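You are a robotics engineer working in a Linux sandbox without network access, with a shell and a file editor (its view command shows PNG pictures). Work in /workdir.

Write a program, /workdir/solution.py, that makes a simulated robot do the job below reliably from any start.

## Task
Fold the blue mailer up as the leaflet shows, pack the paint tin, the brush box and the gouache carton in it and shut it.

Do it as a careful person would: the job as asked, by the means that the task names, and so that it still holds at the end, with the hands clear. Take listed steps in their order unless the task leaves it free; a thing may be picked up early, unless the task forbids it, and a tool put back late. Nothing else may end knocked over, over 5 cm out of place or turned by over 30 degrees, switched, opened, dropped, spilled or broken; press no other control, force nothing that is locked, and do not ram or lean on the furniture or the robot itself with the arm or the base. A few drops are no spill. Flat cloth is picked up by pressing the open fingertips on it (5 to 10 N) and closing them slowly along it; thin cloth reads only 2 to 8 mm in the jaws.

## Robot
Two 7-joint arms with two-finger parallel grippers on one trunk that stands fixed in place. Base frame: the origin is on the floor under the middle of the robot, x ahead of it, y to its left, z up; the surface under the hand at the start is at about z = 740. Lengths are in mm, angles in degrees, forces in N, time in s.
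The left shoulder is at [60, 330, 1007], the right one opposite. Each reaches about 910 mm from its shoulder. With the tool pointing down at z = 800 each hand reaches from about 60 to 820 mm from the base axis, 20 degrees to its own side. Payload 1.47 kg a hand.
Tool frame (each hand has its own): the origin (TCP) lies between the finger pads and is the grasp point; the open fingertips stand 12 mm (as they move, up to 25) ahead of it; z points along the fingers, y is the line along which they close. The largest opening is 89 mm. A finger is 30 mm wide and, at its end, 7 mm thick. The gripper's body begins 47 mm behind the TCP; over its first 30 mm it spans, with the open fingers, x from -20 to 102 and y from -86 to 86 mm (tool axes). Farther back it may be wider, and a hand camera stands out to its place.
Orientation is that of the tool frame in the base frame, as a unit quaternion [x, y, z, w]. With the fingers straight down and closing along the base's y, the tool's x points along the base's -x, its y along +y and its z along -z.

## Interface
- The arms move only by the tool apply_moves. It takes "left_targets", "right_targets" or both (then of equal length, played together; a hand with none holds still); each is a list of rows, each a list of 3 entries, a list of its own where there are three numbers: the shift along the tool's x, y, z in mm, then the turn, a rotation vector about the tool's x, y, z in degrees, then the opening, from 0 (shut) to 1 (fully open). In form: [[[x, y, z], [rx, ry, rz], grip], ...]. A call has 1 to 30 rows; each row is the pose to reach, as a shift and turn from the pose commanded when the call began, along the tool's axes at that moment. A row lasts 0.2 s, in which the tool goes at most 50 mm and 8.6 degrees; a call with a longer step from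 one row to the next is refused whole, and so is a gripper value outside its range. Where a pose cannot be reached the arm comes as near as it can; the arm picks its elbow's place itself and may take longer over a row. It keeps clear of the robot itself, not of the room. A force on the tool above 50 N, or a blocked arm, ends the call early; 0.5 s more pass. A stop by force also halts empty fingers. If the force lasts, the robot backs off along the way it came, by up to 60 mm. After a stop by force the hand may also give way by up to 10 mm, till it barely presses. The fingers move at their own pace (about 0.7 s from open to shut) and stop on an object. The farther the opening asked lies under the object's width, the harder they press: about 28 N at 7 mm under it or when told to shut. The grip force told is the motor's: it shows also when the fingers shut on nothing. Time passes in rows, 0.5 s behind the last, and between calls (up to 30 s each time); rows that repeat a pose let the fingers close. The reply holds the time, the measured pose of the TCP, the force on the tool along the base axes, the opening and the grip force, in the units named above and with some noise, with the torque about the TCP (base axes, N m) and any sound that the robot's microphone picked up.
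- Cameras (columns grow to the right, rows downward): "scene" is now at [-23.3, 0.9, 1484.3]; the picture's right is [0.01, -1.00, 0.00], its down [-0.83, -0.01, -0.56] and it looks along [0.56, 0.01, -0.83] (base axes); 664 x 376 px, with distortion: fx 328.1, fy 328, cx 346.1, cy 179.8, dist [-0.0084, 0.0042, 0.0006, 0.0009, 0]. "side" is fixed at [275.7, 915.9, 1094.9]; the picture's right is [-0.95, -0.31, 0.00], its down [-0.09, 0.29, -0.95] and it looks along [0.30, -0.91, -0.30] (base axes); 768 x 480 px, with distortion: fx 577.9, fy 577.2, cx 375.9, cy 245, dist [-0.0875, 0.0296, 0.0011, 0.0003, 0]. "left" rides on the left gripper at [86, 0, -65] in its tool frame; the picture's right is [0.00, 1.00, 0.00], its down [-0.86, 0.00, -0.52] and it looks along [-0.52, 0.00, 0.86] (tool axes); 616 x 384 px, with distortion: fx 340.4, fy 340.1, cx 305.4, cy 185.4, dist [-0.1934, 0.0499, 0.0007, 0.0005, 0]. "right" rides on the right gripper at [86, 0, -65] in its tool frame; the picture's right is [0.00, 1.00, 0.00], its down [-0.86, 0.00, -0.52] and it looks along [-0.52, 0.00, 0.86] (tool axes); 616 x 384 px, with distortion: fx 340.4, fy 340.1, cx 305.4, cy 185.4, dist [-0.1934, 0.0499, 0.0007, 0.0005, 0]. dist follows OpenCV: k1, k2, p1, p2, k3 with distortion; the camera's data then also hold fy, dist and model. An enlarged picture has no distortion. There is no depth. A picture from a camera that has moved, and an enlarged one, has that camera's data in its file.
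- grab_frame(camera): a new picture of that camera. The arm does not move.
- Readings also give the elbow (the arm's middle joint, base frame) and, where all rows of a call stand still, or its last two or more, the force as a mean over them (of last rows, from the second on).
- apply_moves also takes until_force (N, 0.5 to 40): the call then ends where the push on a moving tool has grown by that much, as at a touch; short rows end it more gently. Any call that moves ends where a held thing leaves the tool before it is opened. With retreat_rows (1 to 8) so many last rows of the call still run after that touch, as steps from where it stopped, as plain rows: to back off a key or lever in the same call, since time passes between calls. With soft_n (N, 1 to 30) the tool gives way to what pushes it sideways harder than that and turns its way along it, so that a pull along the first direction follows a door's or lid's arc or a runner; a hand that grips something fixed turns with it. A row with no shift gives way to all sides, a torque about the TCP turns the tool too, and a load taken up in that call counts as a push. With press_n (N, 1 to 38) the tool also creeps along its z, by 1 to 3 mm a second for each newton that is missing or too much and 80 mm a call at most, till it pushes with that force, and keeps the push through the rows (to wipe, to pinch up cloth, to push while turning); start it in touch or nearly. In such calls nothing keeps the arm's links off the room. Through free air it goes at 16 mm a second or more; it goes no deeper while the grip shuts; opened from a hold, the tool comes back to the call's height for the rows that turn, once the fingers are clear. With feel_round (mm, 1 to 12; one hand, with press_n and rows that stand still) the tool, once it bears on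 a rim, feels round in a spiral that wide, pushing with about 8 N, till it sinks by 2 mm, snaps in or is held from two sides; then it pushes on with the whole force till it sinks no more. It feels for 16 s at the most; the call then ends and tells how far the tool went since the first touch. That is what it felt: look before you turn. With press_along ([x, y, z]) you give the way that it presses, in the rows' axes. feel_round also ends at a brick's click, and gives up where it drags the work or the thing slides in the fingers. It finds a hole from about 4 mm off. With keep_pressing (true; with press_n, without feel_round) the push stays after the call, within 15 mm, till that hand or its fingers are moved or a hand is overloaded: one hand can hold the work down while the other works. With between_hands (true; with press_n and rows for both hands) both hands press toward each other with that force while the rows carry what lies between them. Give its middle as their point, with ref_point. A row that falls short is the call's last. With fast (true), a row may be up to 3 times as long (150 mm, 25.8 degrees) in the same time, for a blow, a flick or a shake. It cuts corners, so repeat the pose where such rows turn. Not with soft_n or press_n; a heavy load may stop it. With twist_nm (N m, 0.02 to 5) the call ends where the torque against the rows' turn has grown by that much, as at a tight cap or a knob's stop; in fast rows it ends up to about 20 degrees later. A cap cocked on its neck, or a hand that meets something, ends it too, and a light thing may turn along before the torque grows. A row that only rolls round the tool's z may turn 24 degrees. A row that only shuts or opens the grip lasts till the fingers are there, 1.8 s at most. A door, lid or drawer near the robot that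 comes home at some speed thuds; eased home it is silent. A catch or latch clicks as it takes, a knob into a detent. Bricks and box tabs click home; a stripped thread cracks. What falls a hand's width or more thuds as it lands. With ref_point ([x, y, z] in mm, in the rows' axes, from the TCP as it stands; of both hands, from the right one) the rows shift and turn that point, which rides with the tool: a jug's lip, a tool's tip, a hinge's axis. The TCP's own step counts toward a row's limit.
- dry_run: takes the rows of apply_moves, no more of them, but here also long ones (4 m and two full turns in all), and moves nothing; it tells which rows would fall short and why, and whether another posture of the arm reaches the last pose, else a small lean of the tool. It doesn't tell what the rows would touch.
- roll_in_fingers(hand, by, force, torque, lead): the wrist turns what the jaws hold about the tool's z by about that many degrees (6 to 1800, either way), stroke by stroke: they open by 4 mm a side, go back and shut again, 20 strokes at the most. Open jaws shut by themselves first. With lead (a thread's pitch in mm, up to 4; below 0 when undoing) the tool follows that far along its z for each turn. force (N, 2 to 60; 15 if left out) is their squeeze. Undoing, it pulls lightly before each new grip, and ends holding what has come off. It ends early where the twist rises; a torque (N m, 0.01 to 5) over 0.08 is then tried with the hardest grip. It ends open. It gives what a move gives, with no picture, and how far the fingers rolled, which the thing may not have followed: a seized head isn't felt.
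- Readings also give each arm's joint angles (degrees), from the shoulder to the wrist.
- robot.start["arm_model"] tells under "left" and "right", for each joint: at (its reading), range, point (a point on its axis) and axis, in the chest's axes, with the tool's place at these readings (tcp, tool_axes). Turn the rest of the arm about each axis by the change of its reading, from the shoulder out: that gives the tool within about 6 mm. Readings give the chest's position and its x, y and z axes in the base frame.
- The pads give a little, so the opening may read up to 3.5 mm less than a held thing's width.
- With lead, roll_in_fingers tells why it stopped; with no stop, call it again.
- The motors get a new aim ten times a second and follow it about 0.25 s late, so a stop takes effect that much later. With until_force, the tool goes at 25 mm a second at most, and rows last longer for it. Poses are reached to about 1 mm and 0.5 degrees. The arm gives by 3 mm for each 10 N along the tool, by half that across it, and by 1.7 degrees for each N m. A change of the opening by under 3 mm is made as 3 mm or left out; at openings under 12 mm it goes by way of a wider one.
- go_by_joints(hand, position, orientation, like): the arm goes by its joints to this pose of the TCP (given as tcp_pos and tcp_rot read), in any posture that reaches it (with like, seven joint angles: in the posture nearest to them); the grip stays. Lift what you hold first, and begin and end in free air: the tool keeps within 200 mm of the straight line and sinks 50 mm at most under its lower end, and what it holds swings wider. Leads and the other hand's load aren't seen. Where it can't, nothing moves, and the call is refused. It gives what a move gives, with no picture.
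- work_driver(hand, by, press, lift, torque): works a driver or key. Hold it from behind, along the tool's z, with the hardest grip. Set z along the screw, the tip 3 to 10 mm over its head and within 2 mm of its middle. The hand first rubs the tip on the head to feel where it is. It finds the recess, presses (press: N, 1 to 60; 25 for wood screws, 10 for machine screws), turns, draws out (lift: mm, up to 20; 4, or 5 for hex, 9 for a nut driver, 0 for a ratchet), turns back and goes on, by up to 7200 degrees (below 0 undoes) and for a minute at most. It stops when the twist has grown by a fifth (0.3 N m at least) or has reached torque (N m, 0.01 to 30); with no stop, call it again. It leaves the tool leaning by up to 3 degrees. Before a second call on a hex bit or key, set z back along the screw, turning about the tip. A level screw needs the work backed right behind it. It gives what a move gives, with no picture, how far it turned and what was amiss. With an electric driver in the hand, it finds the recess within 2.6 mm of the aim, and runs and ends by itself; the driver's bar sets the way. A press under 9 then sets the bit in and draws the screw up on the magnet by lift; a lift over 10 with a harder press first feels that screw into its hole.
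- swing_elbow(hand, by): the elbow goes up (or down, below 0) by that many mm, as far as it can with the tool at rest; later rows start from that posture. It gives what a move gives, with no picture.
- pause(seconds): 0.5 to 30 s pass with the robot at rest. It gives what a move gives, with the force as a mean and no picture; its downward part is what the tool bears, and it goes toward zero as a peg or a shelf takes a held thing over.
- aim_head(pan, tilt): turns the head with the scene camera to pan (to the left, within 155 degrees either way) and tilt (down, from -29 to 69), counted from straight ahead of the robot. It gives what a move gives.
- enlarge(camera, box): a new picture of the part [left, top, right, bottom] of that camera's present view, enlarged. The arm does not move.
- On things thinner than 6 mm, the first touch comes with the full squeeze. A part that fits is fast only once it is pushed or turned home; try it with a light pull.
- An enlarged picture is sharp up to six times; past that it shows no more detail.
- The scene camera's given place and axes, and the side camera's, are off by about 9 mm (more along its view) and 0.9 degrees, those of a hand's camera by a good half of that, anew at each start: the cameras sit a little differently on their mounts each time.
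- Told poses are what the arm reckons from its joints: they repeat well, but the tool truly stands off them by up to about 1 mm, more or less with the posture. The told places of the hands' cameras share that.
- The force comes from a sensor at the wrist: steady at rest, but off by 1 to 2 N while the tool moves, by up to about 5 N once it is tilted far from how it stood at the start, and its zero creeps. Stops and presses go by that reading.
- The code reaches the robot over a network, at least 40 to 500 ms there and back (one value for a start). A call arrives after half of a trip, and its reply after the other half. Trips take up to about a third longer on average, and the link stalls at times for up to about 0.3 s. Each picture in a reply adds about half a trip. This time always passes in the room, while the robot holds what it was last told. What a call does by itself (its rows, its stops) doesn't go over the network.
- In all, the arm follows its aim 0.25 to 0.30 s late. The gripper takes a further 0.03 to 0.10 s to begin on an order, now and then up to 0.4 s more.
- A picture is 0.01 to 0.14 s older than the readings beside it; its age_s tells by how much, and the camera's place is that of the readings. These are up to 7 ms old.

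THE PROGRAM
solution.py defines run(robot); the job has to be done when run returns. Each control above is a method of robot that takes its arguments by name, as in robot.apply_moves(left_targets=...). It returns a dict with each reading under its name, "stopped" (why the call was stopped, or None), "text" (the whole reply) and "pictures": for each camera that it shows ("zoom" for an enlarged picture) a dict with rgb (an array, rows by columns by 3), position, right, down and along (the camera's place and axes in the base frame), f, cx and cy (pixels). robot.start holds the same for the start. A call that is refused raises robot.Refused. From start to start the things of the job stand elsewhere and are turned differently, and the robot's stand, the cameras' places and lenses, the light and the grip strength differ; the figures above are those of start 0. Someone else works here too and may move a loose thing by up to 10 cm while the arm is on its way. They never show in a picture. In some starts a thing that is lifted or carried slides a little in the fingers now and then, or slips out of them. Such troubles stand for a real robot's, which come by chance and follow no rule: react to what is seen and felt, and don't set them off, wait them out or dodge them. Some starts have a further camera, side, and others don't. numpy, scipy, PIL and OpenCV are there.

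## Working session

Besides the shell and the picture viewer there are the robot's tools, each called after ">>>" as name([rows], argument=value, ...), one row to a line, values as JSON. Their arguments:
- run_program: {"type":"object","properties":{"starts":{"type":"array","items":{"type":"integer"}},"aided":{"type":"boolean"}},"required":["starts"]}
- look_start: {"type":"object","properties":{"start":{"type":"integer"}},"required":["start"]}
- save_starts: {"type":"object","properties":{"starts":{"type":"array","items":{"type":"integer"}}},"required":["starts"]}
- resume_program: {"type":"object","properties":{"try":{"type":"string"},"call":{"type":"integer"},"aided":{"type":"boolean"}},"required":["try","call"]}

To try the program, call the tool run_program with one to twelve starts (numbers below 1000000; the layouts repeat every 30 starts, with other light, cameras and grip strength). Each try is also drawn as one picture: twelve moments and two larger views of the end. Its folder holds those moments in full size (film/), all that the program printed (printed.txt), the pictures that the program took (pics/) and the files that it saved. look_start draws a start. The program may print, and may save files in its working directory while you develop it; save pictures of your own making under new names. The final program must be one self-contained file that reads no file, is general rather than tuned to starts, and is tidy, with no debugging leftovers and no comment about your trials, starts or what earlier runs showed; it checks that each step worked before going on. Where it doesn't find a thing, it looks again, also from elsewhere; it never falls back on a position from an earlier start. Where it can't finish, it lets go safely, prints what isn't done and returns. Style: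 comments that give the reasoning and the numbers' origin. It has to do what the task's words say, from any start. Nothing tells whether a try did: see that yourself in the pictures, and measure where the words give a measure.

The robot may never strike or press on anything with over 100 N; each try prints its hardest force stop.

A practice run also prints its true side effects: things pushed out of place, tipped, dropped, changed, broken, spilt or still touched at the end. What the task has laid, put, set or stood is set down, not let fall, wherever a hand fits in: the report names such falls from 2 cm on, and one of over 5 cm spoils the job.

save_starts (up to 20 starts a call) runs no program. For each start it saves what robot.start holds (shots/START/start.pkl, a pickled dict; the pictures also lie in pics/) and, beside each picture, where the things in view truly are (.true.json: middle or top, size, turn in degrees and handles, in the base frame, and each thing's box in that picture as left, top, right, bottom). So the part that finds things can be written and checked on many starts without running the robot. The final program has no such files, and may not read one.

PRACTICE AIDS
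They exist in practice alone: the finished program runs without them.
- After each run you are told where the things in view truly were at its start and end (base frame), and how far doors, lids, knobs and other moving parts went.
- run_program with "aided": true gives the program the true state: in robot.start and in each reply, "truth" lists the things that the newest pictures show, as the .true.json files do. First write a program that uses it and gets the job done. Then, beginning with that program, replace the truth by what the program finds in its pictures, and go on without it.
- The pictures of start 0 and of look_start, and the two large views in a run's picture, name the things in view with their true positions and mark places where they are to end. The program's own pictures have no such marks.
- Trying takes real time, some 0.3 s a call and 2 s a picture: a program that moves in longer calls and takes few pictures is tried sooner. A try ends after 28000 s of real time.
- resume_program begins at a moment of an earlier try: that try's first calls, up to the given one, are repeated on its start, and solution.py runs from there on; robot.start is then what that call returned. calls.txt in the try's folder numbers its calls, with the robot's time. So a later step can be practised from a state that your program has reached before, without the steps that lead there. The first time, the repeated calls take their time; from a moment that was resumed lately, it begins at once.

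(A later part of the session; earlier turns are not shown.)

>>> resume_program(try="051_start0", call=24, aided=true)

```text
start 0: the program crashed; ended at 39 s after 0 calls; force stops 0; side effects: none; picture: runs/052_start0/film.png
truly, at the start (base frame, mm): blue mailer middle [510.0, 226.0, 741.0], turned -120.0 degrees; paint tin middle [546.0, -226.0, 757.0], turned -57.0 degrees; blue mailer inside top [514.0, 224.0, 743.0], turned -120.0 degrees; brush box middle [480.0, -268.0, 757.0], turned -57.0 degrees; gouache carton middle [424.0, -304.0, 757.0], turned -57.0 degrees; blue mailer right front ear middle [365.0, 163.0, 741.0], turned to -0.0 degrees (shut 90.0, open 0.0); blue mailer right outer wall middle [441.0, 107.0, 741.0], turned to 0.0 degrees (shut 90.0, open 0.0); blue mailer right wall top middle [422.0, 74.0, 741.0], turned to 0.0 degrees (shut 90.0, open 0.0); blue mailer front wall middle [427.0, 274.0, 741.0], turned to 0.0 degrees (shut 90.0, open 0.0); goods board middle [487.0, -264.0, 744.0], turned -57.0 degrees; blue mailer right inner wall middle [404.0, 42.0, 741.0], turned to 0.0 degrees (shut 90.0, open 0.0); blue mailer right back ear middle [529.0, 69.0, 741.0], turned to 0.0 degrees (shut 90.0, open 0.0); blue mailer back wall middle [594.0, 178.0, 741.0], turned to -0.0 degrees (shut 90.0, open 0.0); blue mailer left front ear middle [492.0, 384.0, 741.0], turned to -0.0 degrees (shut 90.0, open 0.0); blue mailer left outer wall middle [579.0, 346.0, 741.0], turned to 0.0 degrees (shut 90.0, open 0.0); blue mailer right lid wing middle [617.0, 29.0, 741.0], turned to 0.0 degrees (shut 90.0, open 0.0)
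truly, at the end (base frame, mm): blue mailer middle [510.0, 226.0, 741.0], turned -120.0 degrees; paint tin middle [546.0, -226.0, 757.0], turned -57.0 degrees; blue mailer inside top [514.0, 224.0, 743.0], turned -120.0 degrees; brush box middle [480.0, -268.0, 757.0], turned -57.0 degrees; gouache carton middle [424.0, -304.0, 757.0], turned -57.0 degrees; goods board middle [487.0, -264.0, 744.0], turned -57.0 degrees; blue mailer left front ear middle [492.0, 384.0, 741.0], turned to -0.0 degrees (shut 90.0, open 0.0); blue mailer front wall middle [427.0, 274.0, 741.0], turned to 0.0 degrees (shut 90.0, open 0.0); blue mailer left wall top middle [598.0, 379.0, 741.0], turned to 0.0 degrees (shut 90.0, open 0.0); blue mailer left inner wall middle [617.0, 411.0, 741.0], turned to 0.0 degrees (shut 90.0, open 0.0); blue mailer left outer wall middle [579.0, 346.0, 741.0], turned to 0.0 degrees (shut 90.0, open 0.0); blue mailer right front ear middle [365.0, 163.0, 741.0], turned to -0.0 degrees (shut 90.0, open 0.0); blue mailer left back ear middle [656.0, 290.0, 741.0], turned to 0.0 degrees (shut 90.0, open 0.0); blue mailer right inner wall middle [404.0, 42.0, 741.0], turned to 0.0 degrees (shut 90.0, open 0.0)
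truly, parts that move: blue mailer right front ear turns from 90 (shut) to 0 (open) degrees: -0 at the start, -0 to -0 on the way, -0 at the end; blue mailer right outer wall turns from 90 (shut) to 0 (open) degrees: 0 at the start, 0 to 0 on the way, 0 at the end; blue mailer right wall top turns from 90 (shut) to 0 (open) degrees: 0 at the start, 0 to 0 on the way, 0 at the end; blue mailer front wall turns from 90 (shut) to 0 (open) degrees: 0 at the start, 0 to 0 on the way, 0 at the end; blue mailer right inner wall turns from 90 (shut) to 0 (open) degrees: 0 at the start, 0 to 0 on the way, 0 at the end; blue mailer right back ear turns from 90 (shut) to 0 (open) degrees: 0 at the start, 0 to 0 on the way, 0 at the end; blue mailer back wall turns from 90 (shut) to 0 (open) degrees: -0 at the start, -0 to -0 on the way, -0 at the end; blue mailer left front ear turns from 90 (shut) to 0 (open) degrees: -0 at the start, -0 to -0 on the way, -0 at the end
Traceback (most recent call last):
  File "solution.py", line 1790, in run
    _run(r); print(angles())
    ~~~~^^^
  File "solution.py", line 1703, in run
    step(job)
    ~~~~^^^^^
  File "solution.py", line 1786, in f
    step(job); save(f'state_{k+1}.pkl',dump(job))
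    ~~~~^^^^^
  File "solution.py", line 1174, in fold_front
    if job.look({"front": 20})["front"] > 42:
       ~~~~~~~~^^^^^^^^^^^^^^^
  File "solution.py", line 987, in look
    seen = views + [self.eyes.close_up(box.outline())]
                    ~~~~~~~~~~~~~~~~~~^^^^^^^^^^^^^^^
  File "solution.py", line 936, in close_up
    return self.view("scene", self.rig.call("enlarge", camera="scene", box=box)["pictures"]["zoom"])
                              ~~~~~~~~~~~~~^^^^^^^^^^^^^^^^^^^^^^^^^^^^^^^^^^^^
  File "solution.py", line 270, in call
    reply = getattr(self.robot, control)(**arguments)
  File "solution.py", line 1728, in g
    try: o=f(**k)
           ^
UnboundLocalError: cannot access local variable 'f' where it is not associated with a value
```

```bash
cd /workdir; cat $(ls -d runs/* | sort -V | tail -1)/trace.txt
```

```text
cat: runs/052_start0/trace.txt: No such file or directory
```

```bash
cd /workdir; ls; ls src dev; wc -l src/*; cat dev/hook.py; cat dev/mk.sh; cat /tmp/x.py
```

```text
__pycache__
dev
pics
runs
shots
solution.py
src
start0
view
dev:
base.py
e1.py
e10.py
e11.py
e12.py
e13.py
e2.py
e3.py
e4.py
e5.py
e6.py
e7.py
e8.py
e9.py
fake.py
fitk.py
hook.py
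kin.py
lay.py
lib.py
mk.sh
mont.py
out.sh
rect.py
steps.py
summ.py
t1.py
t10.py
t11.py
t12.py
t13.py
t14.py
t15.py
t16.py
t2.py
t3.py
t4.py
t5.py
t6.py
t7.py
t8.py
t9.py
v1.py
vl.py
x1.py

src:
1_rig.py
2_bodies.py
3_sight.py
4_job.py
5_fold.py
6_pack.py
  438 src/1_rig.py
  142 src/2_bodies.py
  356 src/3_sight.py
  193 src/4_job.py
  286 src/5_fold.py
  296 src/6_pack.py
 1711 total


# ---- dev hook
import pickle as _pk, base64 as _b64, zlib as _zl
np.set_printoptions(precision=1, suppress=True, linewidth=200)
TRUTH={}; STATE=None; FIRST=0; LAST=99; VERB=1; LOOKS=[]
TN={'front':'front wall','back':'back wall','flap':'tuck flap','left wing':'left lid wing','right wing':'right lid wing'}
ab=lambda n:''.join(w[0] for w in n.split()).upper() if ' ' in n else n
class Proxy:
    def __init__(s,r): s._r=r; s.start=dict(r.start); s.Refused=r.Refused; s.n=0; s.t=0; s.hp=''; s.note(r.start)
    def note(s,o):
        s.t=o.get('time_s',s.t)
        for t in o.get('truth',[]): TRUTH[t['name'].replace('blue mailer ','')]=dict(t,at=s.n)
    def __getattr__(s,n):
        f=getattr(s._r,n)
        def g(**k):
            try: o=f(**k)
            except s.Refused as e: print('   REFUSED',s.n,n,str(e)[:150]); raise
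            s.n+=1; s.note(o)
            if o.get('stopped') and 'as much as' not in o['stopped']: print('   STOP',s.n,o['stopped'][:130])
            for l in o['text'].splitlines():
                if (l.startswith('heard') and (VERB or 'click' not in l)) or 'out of reach' in l or ('hardest press' in l and l!=s.hp): print('   NOTE',s.n,l[:200])
                if 'hardest press' in l: s.hp=l
            if 'left_force' in o and JOB.box:
                P=JOB.box.place; f=lambda x:','.join(f'{a:.0f}' for a in x); m=TRUTH.get('blue mailer'); line=f"{s.n} {n[:5]} {s.t:.0f}s"
                for h in ('left','right'):
                    tip=P.local(o[h+'_tcp_pos']+Rotation.from_quat(o[h+'_tcp_rot']).apply([0,0,24]))
                    if np.linalg.norm(tip)<330: line+=f" |{h[0]} {f(tip)} F{f(P.R.T@o[h+'_force'])} g{o[h+'_opening']:.0f}"
                line+=' | '+' '.join(sorted(f"{ab(n)}={t['now']:.0f}" for n,t in TRUTH.items() if 'now' in t and abs(t['now'])>1.5 and t['at']==s.n))
                if m and m['at']==s.n: line+=f" @{f(P.local(m['centre']))} {m['yaw']-P.yaw:.0f}"+(f" t{m['tilt']}" if m['tilt'] else '')
                open('trace.txt','a').write(line+'\n')
            return o
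        return g
def save(name,obj): open(name,'wb').write(_zl.compress(_pk.dumps(obj),1))
def pack_view(v):
    return dict(camera=v.camera,png=cv2.imencode('.png',v.raw.astype(np.uint8))[1].tobytes(),told=v.told,focal=v.focal,centre=v.centre,lens=v.lens,open=cv2.imencode('.png',(v.open*255).astype(np.uint8))[1].tobytes())
GN={'red':'paint tin','green':'brush box','white':'gouache carton'}
def versus(b,names):
    if isinstance(b,Good):
        t=TRUTH.get(GN[b.colour]); return 'no truth' if not t else f"{b.colour} err {vec(*(b.middle-t['centre']),wrap(b['yaw']-t['yaw'],180))}"+('' if t['at']>=JOB.rig.robot.n-1 else ' old')
    m=TRUTH.get('blue mailer'); o=f"({b['x']:.0f},{b['y']:.0f},{b['yaw']:.0f})"
    if m: o+=f" e({b['x']-m['centre'][0]:.0f},{b['y']-m['centre'][1]:.0f},{b['yaw']-m['yaw']:.0f})"+(f"t{m['tilt']}" if m['tilt'] else '')+('' if m['at']>=JOB.rig.robot.n-1 else 'old')
    for n in names:
        if n in b.CUT: t=TRUTH.get(TN.get(n,n)); o+=f" {ab(n)}={b[n]:.0f}"+(f"/{t['now']:.0f}"+('' if t['at']>=JOB.rig.robot.n-1 else '?') if t else '')
    return o
_fit=fit
def fit(body,views,spread,*a,**k):
    f=_fit(body,views,spread,*a,**k)
    if VERB or f.support<0.8: print(f'   fit {JOB.rig.robot.n} s{f.support:.2f}',versus(f.body,spread))
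    save(f'look_{JOB.rig.robot.n:03d}.pkl',dict(views=[pack_view(v) for v in views],mounts=dict(JOB.eyes.mounts),colours=JOB.eyes.colours,kind=body.colour,prior=body.values,expected=JOB.box.values if JOB.box else None,found=f.body.values,spread=spread,truth=TRUTH,n=JOB.rig.robot.n))
    return f
def angles(): return ' '.join(sorted(f"{ab(n)}={t['now']:.0f}" for n,t in TRUTH.items() if 'now' in t and abs(t['now'])>1.5))
P3=lambda p:(p.x,p.y,p.yaw)
def dump(job):
    h=job.eyes.head; r=job.room.__dict__
    return dict(n=job.rig.robot.n,start={k:job.rig.robot.start[k] for k in ('arm_model','chest position','chest axes')},now={k:v for k,v in job.rig.now.items() if k.startswith(('left_','right_'))},
      box=job.box.values,room={k:(v.astype(np.int16) if k in('inside','free') else v) for k,v in r.items() if k!='grid'},mounts=job.eyes.mounts,colours=job.eyes.colours,
      head=dict(camera='scene',raw=np.zeros(h.raw.shape,np.uint8),told=h.told,focal=h.focal,centre=h.centre,lens=h.lens),told={k:tuple(v) for k,v in job.rig.told.items()},holds=job.rig.holds,
      held=job.held and (job.held.side,P3(job.held.place),job.held.facing),places={P3(k):P3(v) for k,v in job.places.items()},
      rest={k:v for k,v in job.__dict__.items() if k not in('rig','eyes','box','room','held','places')},truth=TRUTH)
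def restore(r,S):
    r.start={**S['now'],**S['start'],**r.start}; r.n=S['n']; job=Job(r); TRUTH.update({**S['truth'],**TRUTH})
    job.box=Mailer(0,0,0).but(S['box']); job.room=object.__new__(Room); job.room.__dict__.update(S['room'],grid=table_grid(Room.X,Room.Y,Room.CELL))
    job.eyes.mounts=S['mounts']; job.eyes.colours=S['colours']; job.eyes.head=object.__new__(View); job.eyes.head.__dict__.update(S['head'])
    job.rig.told={k:Pose(*v) for k,v in S['told'].items()}; job.rig.holds=S['holds']; job.__dict__.update(S['rest']); job.rig.things=lambda:[job.box.balls(),job.room.balls]
    W={P3(s.wish):s.wish for s in (BACK_STATION,PACK_STATION,*SIDE_STATIONS.values())}; job.places={W[k]:Place(*v) for k,v in S['places'].items() if k in W}
    if S['held']: side,p,f=S['held']; job.held=Hold(side,next((q for q in job.places.values() if P3(q)==p),Place(*p)),f)
    return job
_run=run; _Job=Job
def run(robot):
    global JOB,Job,STEPS
    r=Proxy(robot); JOB=restore(r,_pk.loads(_zl.decompress(_b64.b64decode(STATE)))) if STATE else Job(r); Job=lambda robot:JOB
    def wrapped(k,name,step):
        def f(job):
            step(job); save(f'state_{k+1}.pkl',dump(job))
            if VERB: print(f'== {k} {name[-24:]} n={r.n} t={r.t:.0f}',angles() if VERB>1 else '')
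        return f
    STEPS=[(name,wrapped(k,name,step)) for k,(name,step) in enumerate(STEPS)][FIRST:LAST]
    _run(r); print(angles())
#!/bin/bash
# mk.sh                      pure program
# mk.sh dev "PY" [state]     with hook; PY = extra python; state = runs/X/state_K.pkl
cd /workdir
cat src/[0-9]_*.py > solution.py
if [ $# -gt 0 ]; then cat dev/hook.py >> solution.py
  if [ -n "$3" ]; then python3 - "$3" >> solution.py <<'P'
import sys,base64,re,zlib,pickle
b=open(sys.argv[1],'rb').read(); S=zlib.decompress(b)
print("FIRST=%s; STATE=%r"%(re.search(r'state_(\d+)',sys.argv[1]).group(1),base64.b64encode(zlib.compress(S,9)).decode()))
print('resume at call',pickle.loads(S)['n'],file=sys.stderr)
P
  fi
  if [ -f "$2" ]; then cat "$2" >> solution.py; else echo -e "$2" >> solution.py; fi
fi
python3 -m py_compile solution.py
LAST=2; TRIES=1
_go=Rig.go
def go(self,side,*way,**k):
    if k.get('step')==2.5 and len(way)==3:
        for v in (3,5,7,9,11,13,15,17): _go(self,side,shifted(way[0],JOB.box.place.R[:,1]*v),STAY,step=2.5)
        return
    return _go(self,side,*way,**k)
Rig.go=go
```

```bash
cd /workdir; cat src/1_rig.py src/2_bodies.py
```

```text
"""Fold a die-cut mailer, pack three goods in it and shut it, with two arms.

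The mailer weighs under a newton and its creases are far stiffer than its grip on the table, so
one hand always holds it while the other folds.  Folded card springs back: a crease keeps about
0.63 of (fold - 8 degrees) after some seconds, so every panel is folded well past its place.

A jointed model of the mailer is fitted to the pictures before and after each step.  The fit says
where to go and whether the step worked; a step that did not is tried again.

Lengths are in mm, angles in degrees, forces in N.
"""
import itertools
import math
import re
from collections import namedtuple
from functools import partial

import cv2
import numpy as np
from scipy.spatial.transform import Rotation


class Trouble(Exception):
    """A step did not go as meant; the hands let go and it may be tried again."""


class Refusal(Trouble):
    """The robot refused a call, and nothing has moved."""


# ---------------------------------------------------------------------------------- geometry

TABLE = 740.0
UP = np.array([0.0, 0.0, 1.0])
DOWN = -UP
LEFT, RIGHT = -1, 1                  # a side is also the sign of the mailer's u on that side
HAND = {LEFT: "left", RIGHT: "right"}

FULL = 88.8                          # the largest opening, as it reads
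TIP = 24.0                           # shut fingertips stand this far ahead of the TCP
PAD = 6.3                            # a fingertip's thickness
PAD_HALF = 15.0                      # and half its width

# A pose of a hand: the TCP, the tool's axes as columns, the opening.  None leaves a part as it is.
Pose = namedtuple("Pose", "p R gap")
STAY = Pose(None, None, None)


def sin(angle):
    return math.sin(math.radians(angle))


def cos(angle):
    return math.cos(math.radians(angle))


def vec(*parts):
    return np.array(parts, float)


def unit(v):
    return np.asarray(v, float) / np.linalg.norm(v)


def turned(axis, angle):
    return Rotation.from_rotvec(unit(axis) * math.radians(angle)).as_matrix()


def turn_of(R):
    """The rotation vector of R, in degrees."""
    return np.degrees(Rotation.from_matrix(R).as_rotvec())


def wrap(angle, period=360):
    return (angle + period / 2) % period - period / 2


def tip_ahead(gap):
    """How far the fingertips stand ahead of the TCP: they swing on links 55 mm long."""
    return math.sqrt(55 ** 2 - (gap / 2 - 8.9) ** 2) - 30


def jaws(gap):
    return Pose(None, None, gap)


def wait(seconds):
    return [STAY] * round(seconds / 0.2)


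def shifted(pose, by):
    return pose._replace(p=pose.p + by)


def steps_between(a, b, step, turn):
    """How many rows it takes from pose a to pose b."""
    swing = np.linalg.norm(turn_of(a.R.T @ b.R))
    return max(1, math.ceil(max(np.linalg.norm(b.p - a.p) / step, swing / turn) - 1e-6))


def between(a, b, count):
    """Poses on the straight way from a (left out) to b, all with b's opening."""
    swing = Rotation.from_matrix(a.R.T @ b.R).as_rotvec()
    return [Pose(a.p + (b.p - a.p) * t, a.R @ Rotation.from_rotvec(swing * t).as_matrix(), b.gap)
            for t in np.arange(1, count + 1) / count]


class Place:
    """A frame on the table.  For the mailer, u runs to its right, v to its back and w up."""

    def __init__(self, x, y, yaw):
        self.x, self.y, self.yaw = float(x), float(y), float(yaw)
        self.origin = vec(x, y, TABLE)
        self.R = turned(UP, yaw)

    def world(self, points):
        return self.origin + np.asarray(points, float) @ self.R.T

    def local(self, points):
        return (np.asarray(points, float) - self.origin) @ self.R

    def pose(self, at, z, x, gap=None, spot=(0, 0, TIP)):
        """The hand with its z and x axes along these, and the given spot of the tool at a point."""
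        z = unit(z)
        x = unit(x - z * (z @ x))
        R = self.R @ np.column_stack([x, np.cross(z, x), z])
        return Pose(self.world(at) - R @ spot, R, gap)

    def apart(self, other):
        """The distance and the turn to another place."""
        return vec(math.hypot(other.x - self.x, other.y - self.y), abs(wrap(other.yaw - self.yaw)))


BASE = Place(0, 0, 0)


# -------------------------------------------------------------------------------------- arms

Plan = namedtuple("Plan", "score postures")

ELBOW_BOUND = -375.0     # the table's right end abuts a wall: that elbow stays by its shoulder
WRIST_LEVER = 200.0      # weighs a radian of turn against mm of shift in the inverse kinematics


class Arm:
    """One arm's kinematics, to choose postures and to foresee where the links will be."""

    def __init__(self, model, chest, chest_axes):
        axes = np.array(chest_axes, float)
        self.at = np.array(model["at"], float)
        self.low, self.high = np.array(model["range"], float).T
        self.points = chest + np.array(model["point"]) @ axes
        self.axes = np.array([unit(a) for a in model["axis"]]) @ axes
        self.tcp = chest + np.array(model["tcp"]) @ axes
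        self.tool = (np.array(model["tool_axes"]) @ axes).T

    def forward(self, q):
        """The TCP, the tool's axes, and a point on and the direction of each joint's axis."""
        turns = Rotation.from_rotvec(self.axes * np.radians(q - self.at)[:, None]).as_matrix()
        R, t = np.eye(3), np.zeros(3)
        points, axes = np.empty((7, 3)), np.empty((7, 3))
        for i, turn in enumerate(turns):
            points[i], axes[i] = R @ self.points[i] + t, R @ self.axes[i]
            t = t + R @ (self.points[i] - turn @ self.points[i])
            R = R @ turn
        return R @ self.tcp + t, R @ self.tool, points, axes

    def reach(self, pose, q, fresh=False):
        """The posture for a pose by least joint motion from q, as the robot does it in rows.

        A fresh search keeps q's swing of the elbow (joint 3) and stays within the joints' ranges.
        """
        for _ in range(50 if fresh else 15):
            p, R, points, axes = self.forward(q)
            error = np.r_[pose.p - p, WRIST_LEVER * np.radians(turn_of(pose.R @ R.T))]
            if np.linalg.norm(error) < 0.5:
                return q
            J = np.vstack([np.cross(axes, p - points).T, WRIST_LEVER * axes.T])
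            if fresh:
                J[:, 2] = 0
            step = np.degrees(J.T @ np.linalg.solve(J @ J.T + 30 * np.eye(6), error))
            q = q + step * min(1, 25 / np.abs(step).max())
            if fresh:
                q = np.clip(np.r_[q[:6], wrap(q[6])], self.low, self.high)
        return None

    def follow(self, q, way):
        """The postures along a way that begins at posture q, or None if it is out of reach."""
        postures = [q]
        for a, b in zip(way, way[1:]):
            for pose in between(a, b, steps_between(a, b, 50, 15)):
                postures.append(self.reach(pose, postures[-1]))
                if postures[-1] is None:
                    return None
        return np.array(postures)

    def rate(self, postures, other=None, gap=0):
        """The room left in the joints, in degrees (20 at best), less a price for odd postures and
        for coming near the other arm's balls."""
        room = min(np.minimum(postures - self.low, self.high - postures).min(),
                   postures[:, 3].min() - 25)              # a straight elbow has no reach left
        room = min(room, 8 + room / 3, 20)
        some = postures[::-2]
        elbow = min(self.forward(q)[2][3][1] for q in some)
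        apart = 99 if other is None else min(clearance(self.balls(q, gap), other) for q in some)
        swing = np.abs(postures[:, 2]).max()
        return room - max(0, swing - 15) / 7 - max(0, ELBOW_BOUND - elbow) / 3 - max(0, 15 - apart) / 1.5

    def plan(self, way, other=None):
        """The best postures for a way; the score is below zero if there are no good ones."""
        toward = way[0].p - self.points[0]
        heading = math.degrees(math.atan2(toward[1], toward[0])) * self.axes[0][2]
        best, gap = Plan(-99, None), max(pose.gap or 0 for pose in way)
        for swing in (0, 25, -25, 50, -50):
            found = []
            for roll in (0, 90, -90):
                q = self.reach(way[0], vec(heading, 10, swing, 100, roll, 70, 0), fresh=True)
                if q is None or any(np.abs(q - known).max() < 10 for known in found):
                    continue
                found.append(q)
                postures = self.follow(q, way)
                if postures is not None:
                    best = max(best, Plan(self.rate(postures, other, gap), postures), key=lambda plan: plan.score)
            if best.score > 15 - abs(swing) / 10:
                break
        return best

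    def balls(self, q, gap):
        """Balls (x, y, z, radius) that cover the arm and hand; the sizes are off its pictures."""
        p, R, at, axes = self.forward(q)
        bend = at[4] - axes[4] * 342.5 * np.sign(axes[4] @ (at[4] - at[3]))
        links = ((at[0], at[2], 62), (at[3] - 40 * axes[3], at[3] + 40 * axes[3], 62),
                 (at[3], bend, 58), (bend, at[4], 52),
                 (at[4] - 40 * axes[5], at[4] + 40 * axes[5], 52), (at[6] - 110 * R[:, 2], at[6], 46))
        balls = [(*point, radius) for a, b, radius in links
                 for point in np.linspace(a, b, round(np.linalg.norm(b - a) / 40) + 1)]
        hand = [(0, 0, -120, 42), (-36, 0, -100, 28), (86, 0, -65, 25), (55, 0, -85, 22)]
        for s in (-1, 1):
            hand += [(0, 18 * s, -80, 38), (0, (36 + 0.36 * gap) * s, -48, 22),
                     (0, (gap / 2 + 8) * s, -18, 20), (0, (gap / 2 + 2) * s, tip_ahead(gap) - 14, 17)]
        return np.array(balls + [(*(p + R @ ball[:3]), ball[3]) for ball in hand])


def clearance(balls, others):
    """The least gap between two sets of balls."""
    distance = np.linalg.norm(balls[:, None, :3] - others[None, :, :3], axis=2)
    return (distance - balls[:, None, 3] - others[None, :, 3]).min()


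# Where the hands wait: high up, beside the work and out of the head camera's view of it.
PARK = {LEFT: BASE.pose((390, 500, 260), DOWN, vec(1, -1, 0)),
        RIGHT: BASE.pose((390, -290, 280), DOWN, vec(1, 1, 0))}


class Rig:
    """The robot's controls in terms of poses in the base frame."""

    def __init__(self, robot):
        self.robot = robot
        self.now = start = robot.start
        self.arms = {side: Arm(start["arm_model"][hand], np.array(start["chest position"]),
                               start["chest axes"]) for side, hand in HAND.items()}
        self.told = {side: self.measured(side) for side in HAND}
        self.holds = {}                        # side: the opening under which the thing is lost
        self.clicks = 0
        self.things = list                     # gives a set of balls for each thing to keep off

    def call(self, control, **arguments):
        try:
            reply = getattr(self.robot, control)(**arguments)
        except self.robot.Refused as refusal:
            raise Refusal(f"{control} was refused: {refusal}") from None
        self.now = {**self.now, **reply}       # a reply with only a picture has no readings
        self.clicks += sum(line.count("click") for line in reply["text"].splitlines()
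                           if line.startswith("heard"))
        return reply

    def read(self, side, name):
        return np.array(self.now[f"{HAND[side]}_{name}"], float)

    def opening(self, side):
        return float(self.read(side, "opening"))

    def measured(self, side):
        R = Rotation.from_quat(self.read(side, "tcp_rot")).as_matrix()
        return Pose(self.read(side, "tcp_pos"), R, min(self.opening(side), FULL))

    def spot(self, side, spot=(0, 0, TIP)):
        pose = self.measured(side)
        return pose.p + pose.R @ spot

    def balls(self, side):
        return self.arms[side].balls(self.read(side, "joint angles"), self.opening(side))

    def move(self, ways, step=40, turn=8, **options):
        """Play a way (a list of poses) for one hand or both; the n-th poses are reached together.

        step and turn are the mm and degrees per row.  Returns whether until_force ended it.
        """
        rows = {side: [self.told[side]] for side in ways}
        for i in range(max(map(len, ways.values()))):
            goals = {}
            for side, way in ways.items():
                goal = way[i] if i < len(way) else STAY
                goals[side] = Pose(*(old if new is None else new
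                                     for old, new in zip(rows[side][-1], goal)))
            count = max(steps_between(rows[side][-1], goals[side], step, turn) for side in ways)
            for side in ways:
                rows[side] += between(rows[side][-1], goals[side], count)
        for first in range(1, len(rows[side]), 30):
            stop = self.play({side: rows[side][first:first + 30] for side in ways}, options)
            if "as much as was asked" in stop:
                return True
            if "left the tool" in stop:
                # A panel that springs off the fingers is reported like this too.  Nothing that
                # was held is lost (play has seen to that), so go on from the same row.
                row = first + int(re.search(r"row (\d+)", stop).group(1)) - 1
                return self.move({side: rows[side][row:] or [STAY] for side in ways},
                                 step, turn, **options)
            if stop:
                raise Trouble(stop)
        return False

    def play(self, batch, options):
        """One call of apply_moves; returns why it stopped, or an empty text."""
        targets = {}
        for side, poses in batch.items():
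            p, R, _ = self.told[side]
            targets[HAND[side] + "_targets"] = [
                [(R.T @ (pose.p - p)).tolist(), turn_of(R.T @ pose.R).tolist(), pose.gap / FULL]
                for pose in poses]
        reply = self.call("apply_moves", **targets, **options)
        stop = reply["stopped"] or ""
        short = "hand out of reach" in reply["text"]
        for side, poses in batch.items():
            self.told[side] = poses[-1]
            if stop or short or "press_n" in options:
                self.told[side] = self.measured(side)._replace(gap=poses[-1].gap)
        if short:
            raise Trouble("a pose was out of reach")
        for side, least in list(self.holds.items()):
            if self.opening(side) < least:
                del self.holds[side]
                raise Trouble(f"the {HAND[side]} hand lost what it held")
        return stop

    def go(self, side, *way, **options):
        return self.move({side: way}, **options)

    def grip(self, side, what, width, gap=0):
        """Close on a thing of that width; a row of its own lasts till the fingers press."""
        self.go(side, jaws(gap))
        if not width - 1.6 - width / 10 < self.opening(side) < width + 3:
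            raise Trouble(f"the {HAND[side]} hand did not get {what} "
                          f"(it reads {self.opening(side):.1f} mm)")
        self.holds[side] = max(width - 3.5, 1.2)

    def release(self, side, gap):
        self.holds.pop(side, None)
        self.go(side, jaws(gap))

    def touch(self, side, pose, force=2):
        """Feel toward a pose that lies beyond a surface."""
        if not self.go(side, pose, step=1.5, until_force=force):
            raise Trouble(f"the {HAND[side]} hand felt nothing where it should")

    def press(self, side, force):
        """Bear straight down with that force until this hand is moved again."""
        self.go(side, *wait(1.6), press_n=force, keep_pressing=True,
                press_along=(self.told[side].R.T @ DOWN).tolist())

    def pause(self, seconds):
        self.call("pause", seconds=seconds)

    def plan(self, side, way, other=None):
        return self.arms[side].plan(way, self.balls(-side) if other is None else other)

    def fly(self, side, *way, other=None):
        """Go by joints to the first pose of a way, in the posture that suits all of the way."""
        plan = self.plan(side, way, other)
        if plan.score < -15:
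            raise Trouble(f"the {HAND[side]} arm cannot reach there")
        for route in self.routes(side, plan.postures[0], way[0]):
            try:
                for q, pose in route:
                    self.call("go_by_joints", hand=HAND[side], position=pose.p.tolist(),
                              orientation=Rotation.from_matrix(pose.R).as_quat().tolist(),
                              like=q.tolist())
                    self.told[side] = pose._replace(gap=self.told[side].gap)
                    if self.now["stopped"]:
                        self.told[side] = self.measured(side)._replace(gap=self.told[side].gap)
                        raise Trouble(self.now["stopped"])
                return
            except Refusal:
                continue
        raise Trouble(f"the {HAND[side]} arm found no way")

    def routes(self, side, goal, pose):
        """Ways by joints to a posture, the clear and short ones first.

        Joints move in step, so the hand swings wide; where that would brush something, the way
        leads over a higher pose above its start or end, or over the parking place.
        """
        arm, gap = self.arms[side], self.opening(side)
        here = self.read(side, "joint angles")
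        obstacles = [balls for balls in self.things() + [self.balls(-side)] if len(balls)]

        def room(q):
            balls = arm.balls(q, gap)
            over_table = (balls[:, 2] - balls[:, 3]).min() - TABLE - 25      # goods are 25 high
            from_wall = (balls[:, 1] - balls[:, 3]).min() - (ELBOW_BOUND - 105)
            return [over_table, from_wall] + [clearance(balls, thing) for thing in obstacles]

        def above(q, low):
            high = shifted(low, UP * max(TABLE + 300 - low.p[2], 0))
            postures = arm.follow(q, [low, high])
            if postures is None or arm.rate(postures) < -10 or high.p[2] < low.p[2] + 30:
                return []
            return [(postures[-1], high)]

        rise, fall = above(here, self.measured(side)), above(goal, pose)
        park = [(arm.plan([PARK[side]]).postures[0], PARK[side])]
        wanted = np.minimum(np.minimum(room(here), room(goal)), 20) - 3
        rated = []
        for via in ([], rise, fall, rise + fall, park, rise + park + fall):
            route = via + [(goal, pose)]
            corners = [here] + [q for q, _ in route]
            spare = min((room(q) - wanted).min() for a, b in zip(corners, corners[1:])
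                        for q in np.linspace(a, b, int(np.abs(b - a).max() / 6) + 3))
            rated.append((min(spare, 0), route))
        return [route for _, route in sorted(rated, key=lambda pair: -pair[0])]

    def parked(self, side):
        return np.linalg.norm(self.told[side].p - PARK[side].p) < 5

    def park(self, side):
        if not self.parked(side):
            self.fly(side, PARK[side])


# -------------------------------------------------------------------- the mailer and the goods
# All sizes were measured on rectified pictures of the flat die-cut and of the goods.

CARD = 3.0
MID = CARD / 2           # the creases lie in the middle of the card
HALF_U, HALF_V = 102.5, 61.5     # from the middle of the base to its creases
WALL = 68.5              # the height of the front and back walls
EAR_U = 99.3             # the ears' creases
LID = 117.0              # the lid's depth
WING_U = 91.7            # the creases of the lid's wings
RIM = 72.5               # the top of a locked side wall


def die_cut():
    """name: (parent, a point of its crease, the way out from the crease, its flat outline)."""
    def whole(half):
        return half + [(-u, v) for u, v in half[::-1]]

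    cut = {
        "base": (None, None, None, whole([(102.5, -61.5), (102.5, 61.5)])),
        "front": ("base", (0, -HALF_V), (0, -1),
                  whole([(0.1, -119), (8, -122.3), (11, -130), (100, -130), (100, -61.5)])),
        "back": ("base", (0, HALF_V), (0, 1), whole([(100, 61.5), (100, 130)])),
        "lid": ("back", (0, HALF_V + WALL), (0, 1), whole([(92.3, 130), (92.3, 247)])),
        "flap": ("lid", (0, HALF_V + WALL + LID), (0, 1),
                 whole([(86.5, 247), (86.5, 291), (81.5, 303.5), (69, 309)]))}
    ear = [(99.3, 64.3), (153, 64.8), (156.2, 68), (156.2, 112.7), (131.7, 125.6), (99.3, 127.7)]
    wing = [(91.7, 132), (99.5, 133), (109.5, 137), (123.5, 147), (133.5, 158), (150.5, 183),
            (150.5, 220.4), (91.7, 241)]
    for side, hand in HAND.items():
        for name, parent, u, outline in (
                ("front ear", "front", EAR_U, [(u, -v) for u, v in ear]),
                ("back ear", "back", EAR_U, ear),
                ("wing", "lid", WING_U, wing),
                ("outer wall", "base", HALF_U, [(102.5, -62.3), (172, -62.3), (172, 62.3), (102.5, 62.3)]),
                ("wall top", f"{hand} outer wall", 172, [(172, -58.8), (178.7, -58.5), (178.7, 58.5), (172, 58.8)]),
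                ("inner wall", f"{hand} wall top", 178.7, [(178.7, -58.5), (244.5, -55), (244.5, 55), (178.7, 58.5)])):
            cut[f"{hand} {name}"] = (parent, (side * u, 0), (side, 0), [(side * u, v) for u, v in outline])
    return cut


def ring(corners, spacing):
    """Points round an outline, anticlockwise and at most that far apart."""
    corners = np.array(corners, float)
    if cv2.contourArea(corners.astype(np.float32), oriented=True) < 0:
        corners = corners[::-1]
    return np.vstack([np.linspace(a, b, math.ceil(np.linalg.norm(b - a) / spacing), endpoint=False)
                      for a, b in zip(corners, np.roll(corners, -1, axis=0))])


def at_height(points, w):
    return np.column_stack([points, np.full(len(points), w)])


class Body:
    """Something to be found in pictures: a colour, and faces that depend on named values."""

    def __init__(self, **values):
        self.values = values

    def __getitem__(self, name):
        return self.values[name]

    def but(self, changes):
        """A copy with some values changed."""
        copy = object.__new__(type(self))
        copy.__dict__ = {**self.__dict__, "values": {**self.values, **changes}}
        return copy

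    @property
    def place(self):
        return Place(self["x"], self["y"], self["yaw"])

    def at(self, place):
        return self.but(dict(x=place.x, y=place.y, yaw=place.yaw))


class Mailer(Body):
    """Stiff panels joined by creases.  A panel's value is its fold, toward the inside."""

    colour = "blue"
    CUT = die_cut()
    RINGS = {name: ring(panel[3], 9) for name, panel in CUT.items()}

    def __init__(self, x, y, yaw):
        super().__init__(x=x, y=y, yaw=yaw, **{name: 0.0 for name in self.CUT if name != "base"})

    def panels(self):
        """name: (R, t) that carry the flat panel to where it is."""
        place = self.place
        found = {"base": (place.R, place.origin)}
        for name, (parent, point, out, _) in self.CUT.items():
            if parent:
                R, t = found[parent]
                fold, crease = turned(vec(out[1], -out[0], 0), self[name]), vec(*point, MID)
                found[name] = (R @ fold, t + R @ (crease - fold @ crease))
        return found

    def faces(self):
        """Both faces of each panel, anticlockwise as seen from outside; the cut edges are brown."""
        return [face @ R.T + t for name, (R, t) in self.panels().items()
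                for face in (at_height(self.RINGS[name], CARD), at_height(self.RINGS[name][::-1], 0))]

    def outline(self):
        return np.vstack([face[::2] for face in self.faces()[::2]])

    def balls(self):
        middles = [face.mean(axis=0) for face in self.faces()[::2]]
        return at_height(np.vstack([self.outline(), middles]), 5)

    @property
    def slope(self):
        """The lid's direction: 0 is straight back, 90 upright and 180 shut."""
        return self["back"] + self["lid"]


class Good(Body):
    """A flat block; z is the height of its middle and pitch tips its length."""

    def __init__(self, name, colour, length, width, height):
        super().__init__(x=0.0, y=0.0, yaw=0.0, z=TABLE + height / 2, pitch=0.0)
        self.name, self.colour = name, colour
        self.length, self.width, self.height = length, width, height
        self.shape = []
        half = vec(length, width, height) / 2
        for axis in (2, 0, 1):
            i, j = (axis + 1) % 3, (axis + 2) % 3
            flat = ring([(-half[i], -half[j]), (half[i], -half[j]), (half[i], half[j]), (-half[i], half[j])], 5)
            for sign in (1, -1):
                self.shape.append(np.roll(at_height(flat[::sign], sign * half[axis]), i, axis=1))
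        if colour == "white":            # its shaded sides are no brighter than the table
            self.shape = self.shape[:1]

    @property
    def middle(self):
        return vec(self["x"], self["y"], self["z"])

    def faces(self):
        R = turned(UP, self["yaw"]) @ turned(vec(0, 1, 0), self["pitch"])
        return [face @ R.T + self.middle for face in self.shape]
```

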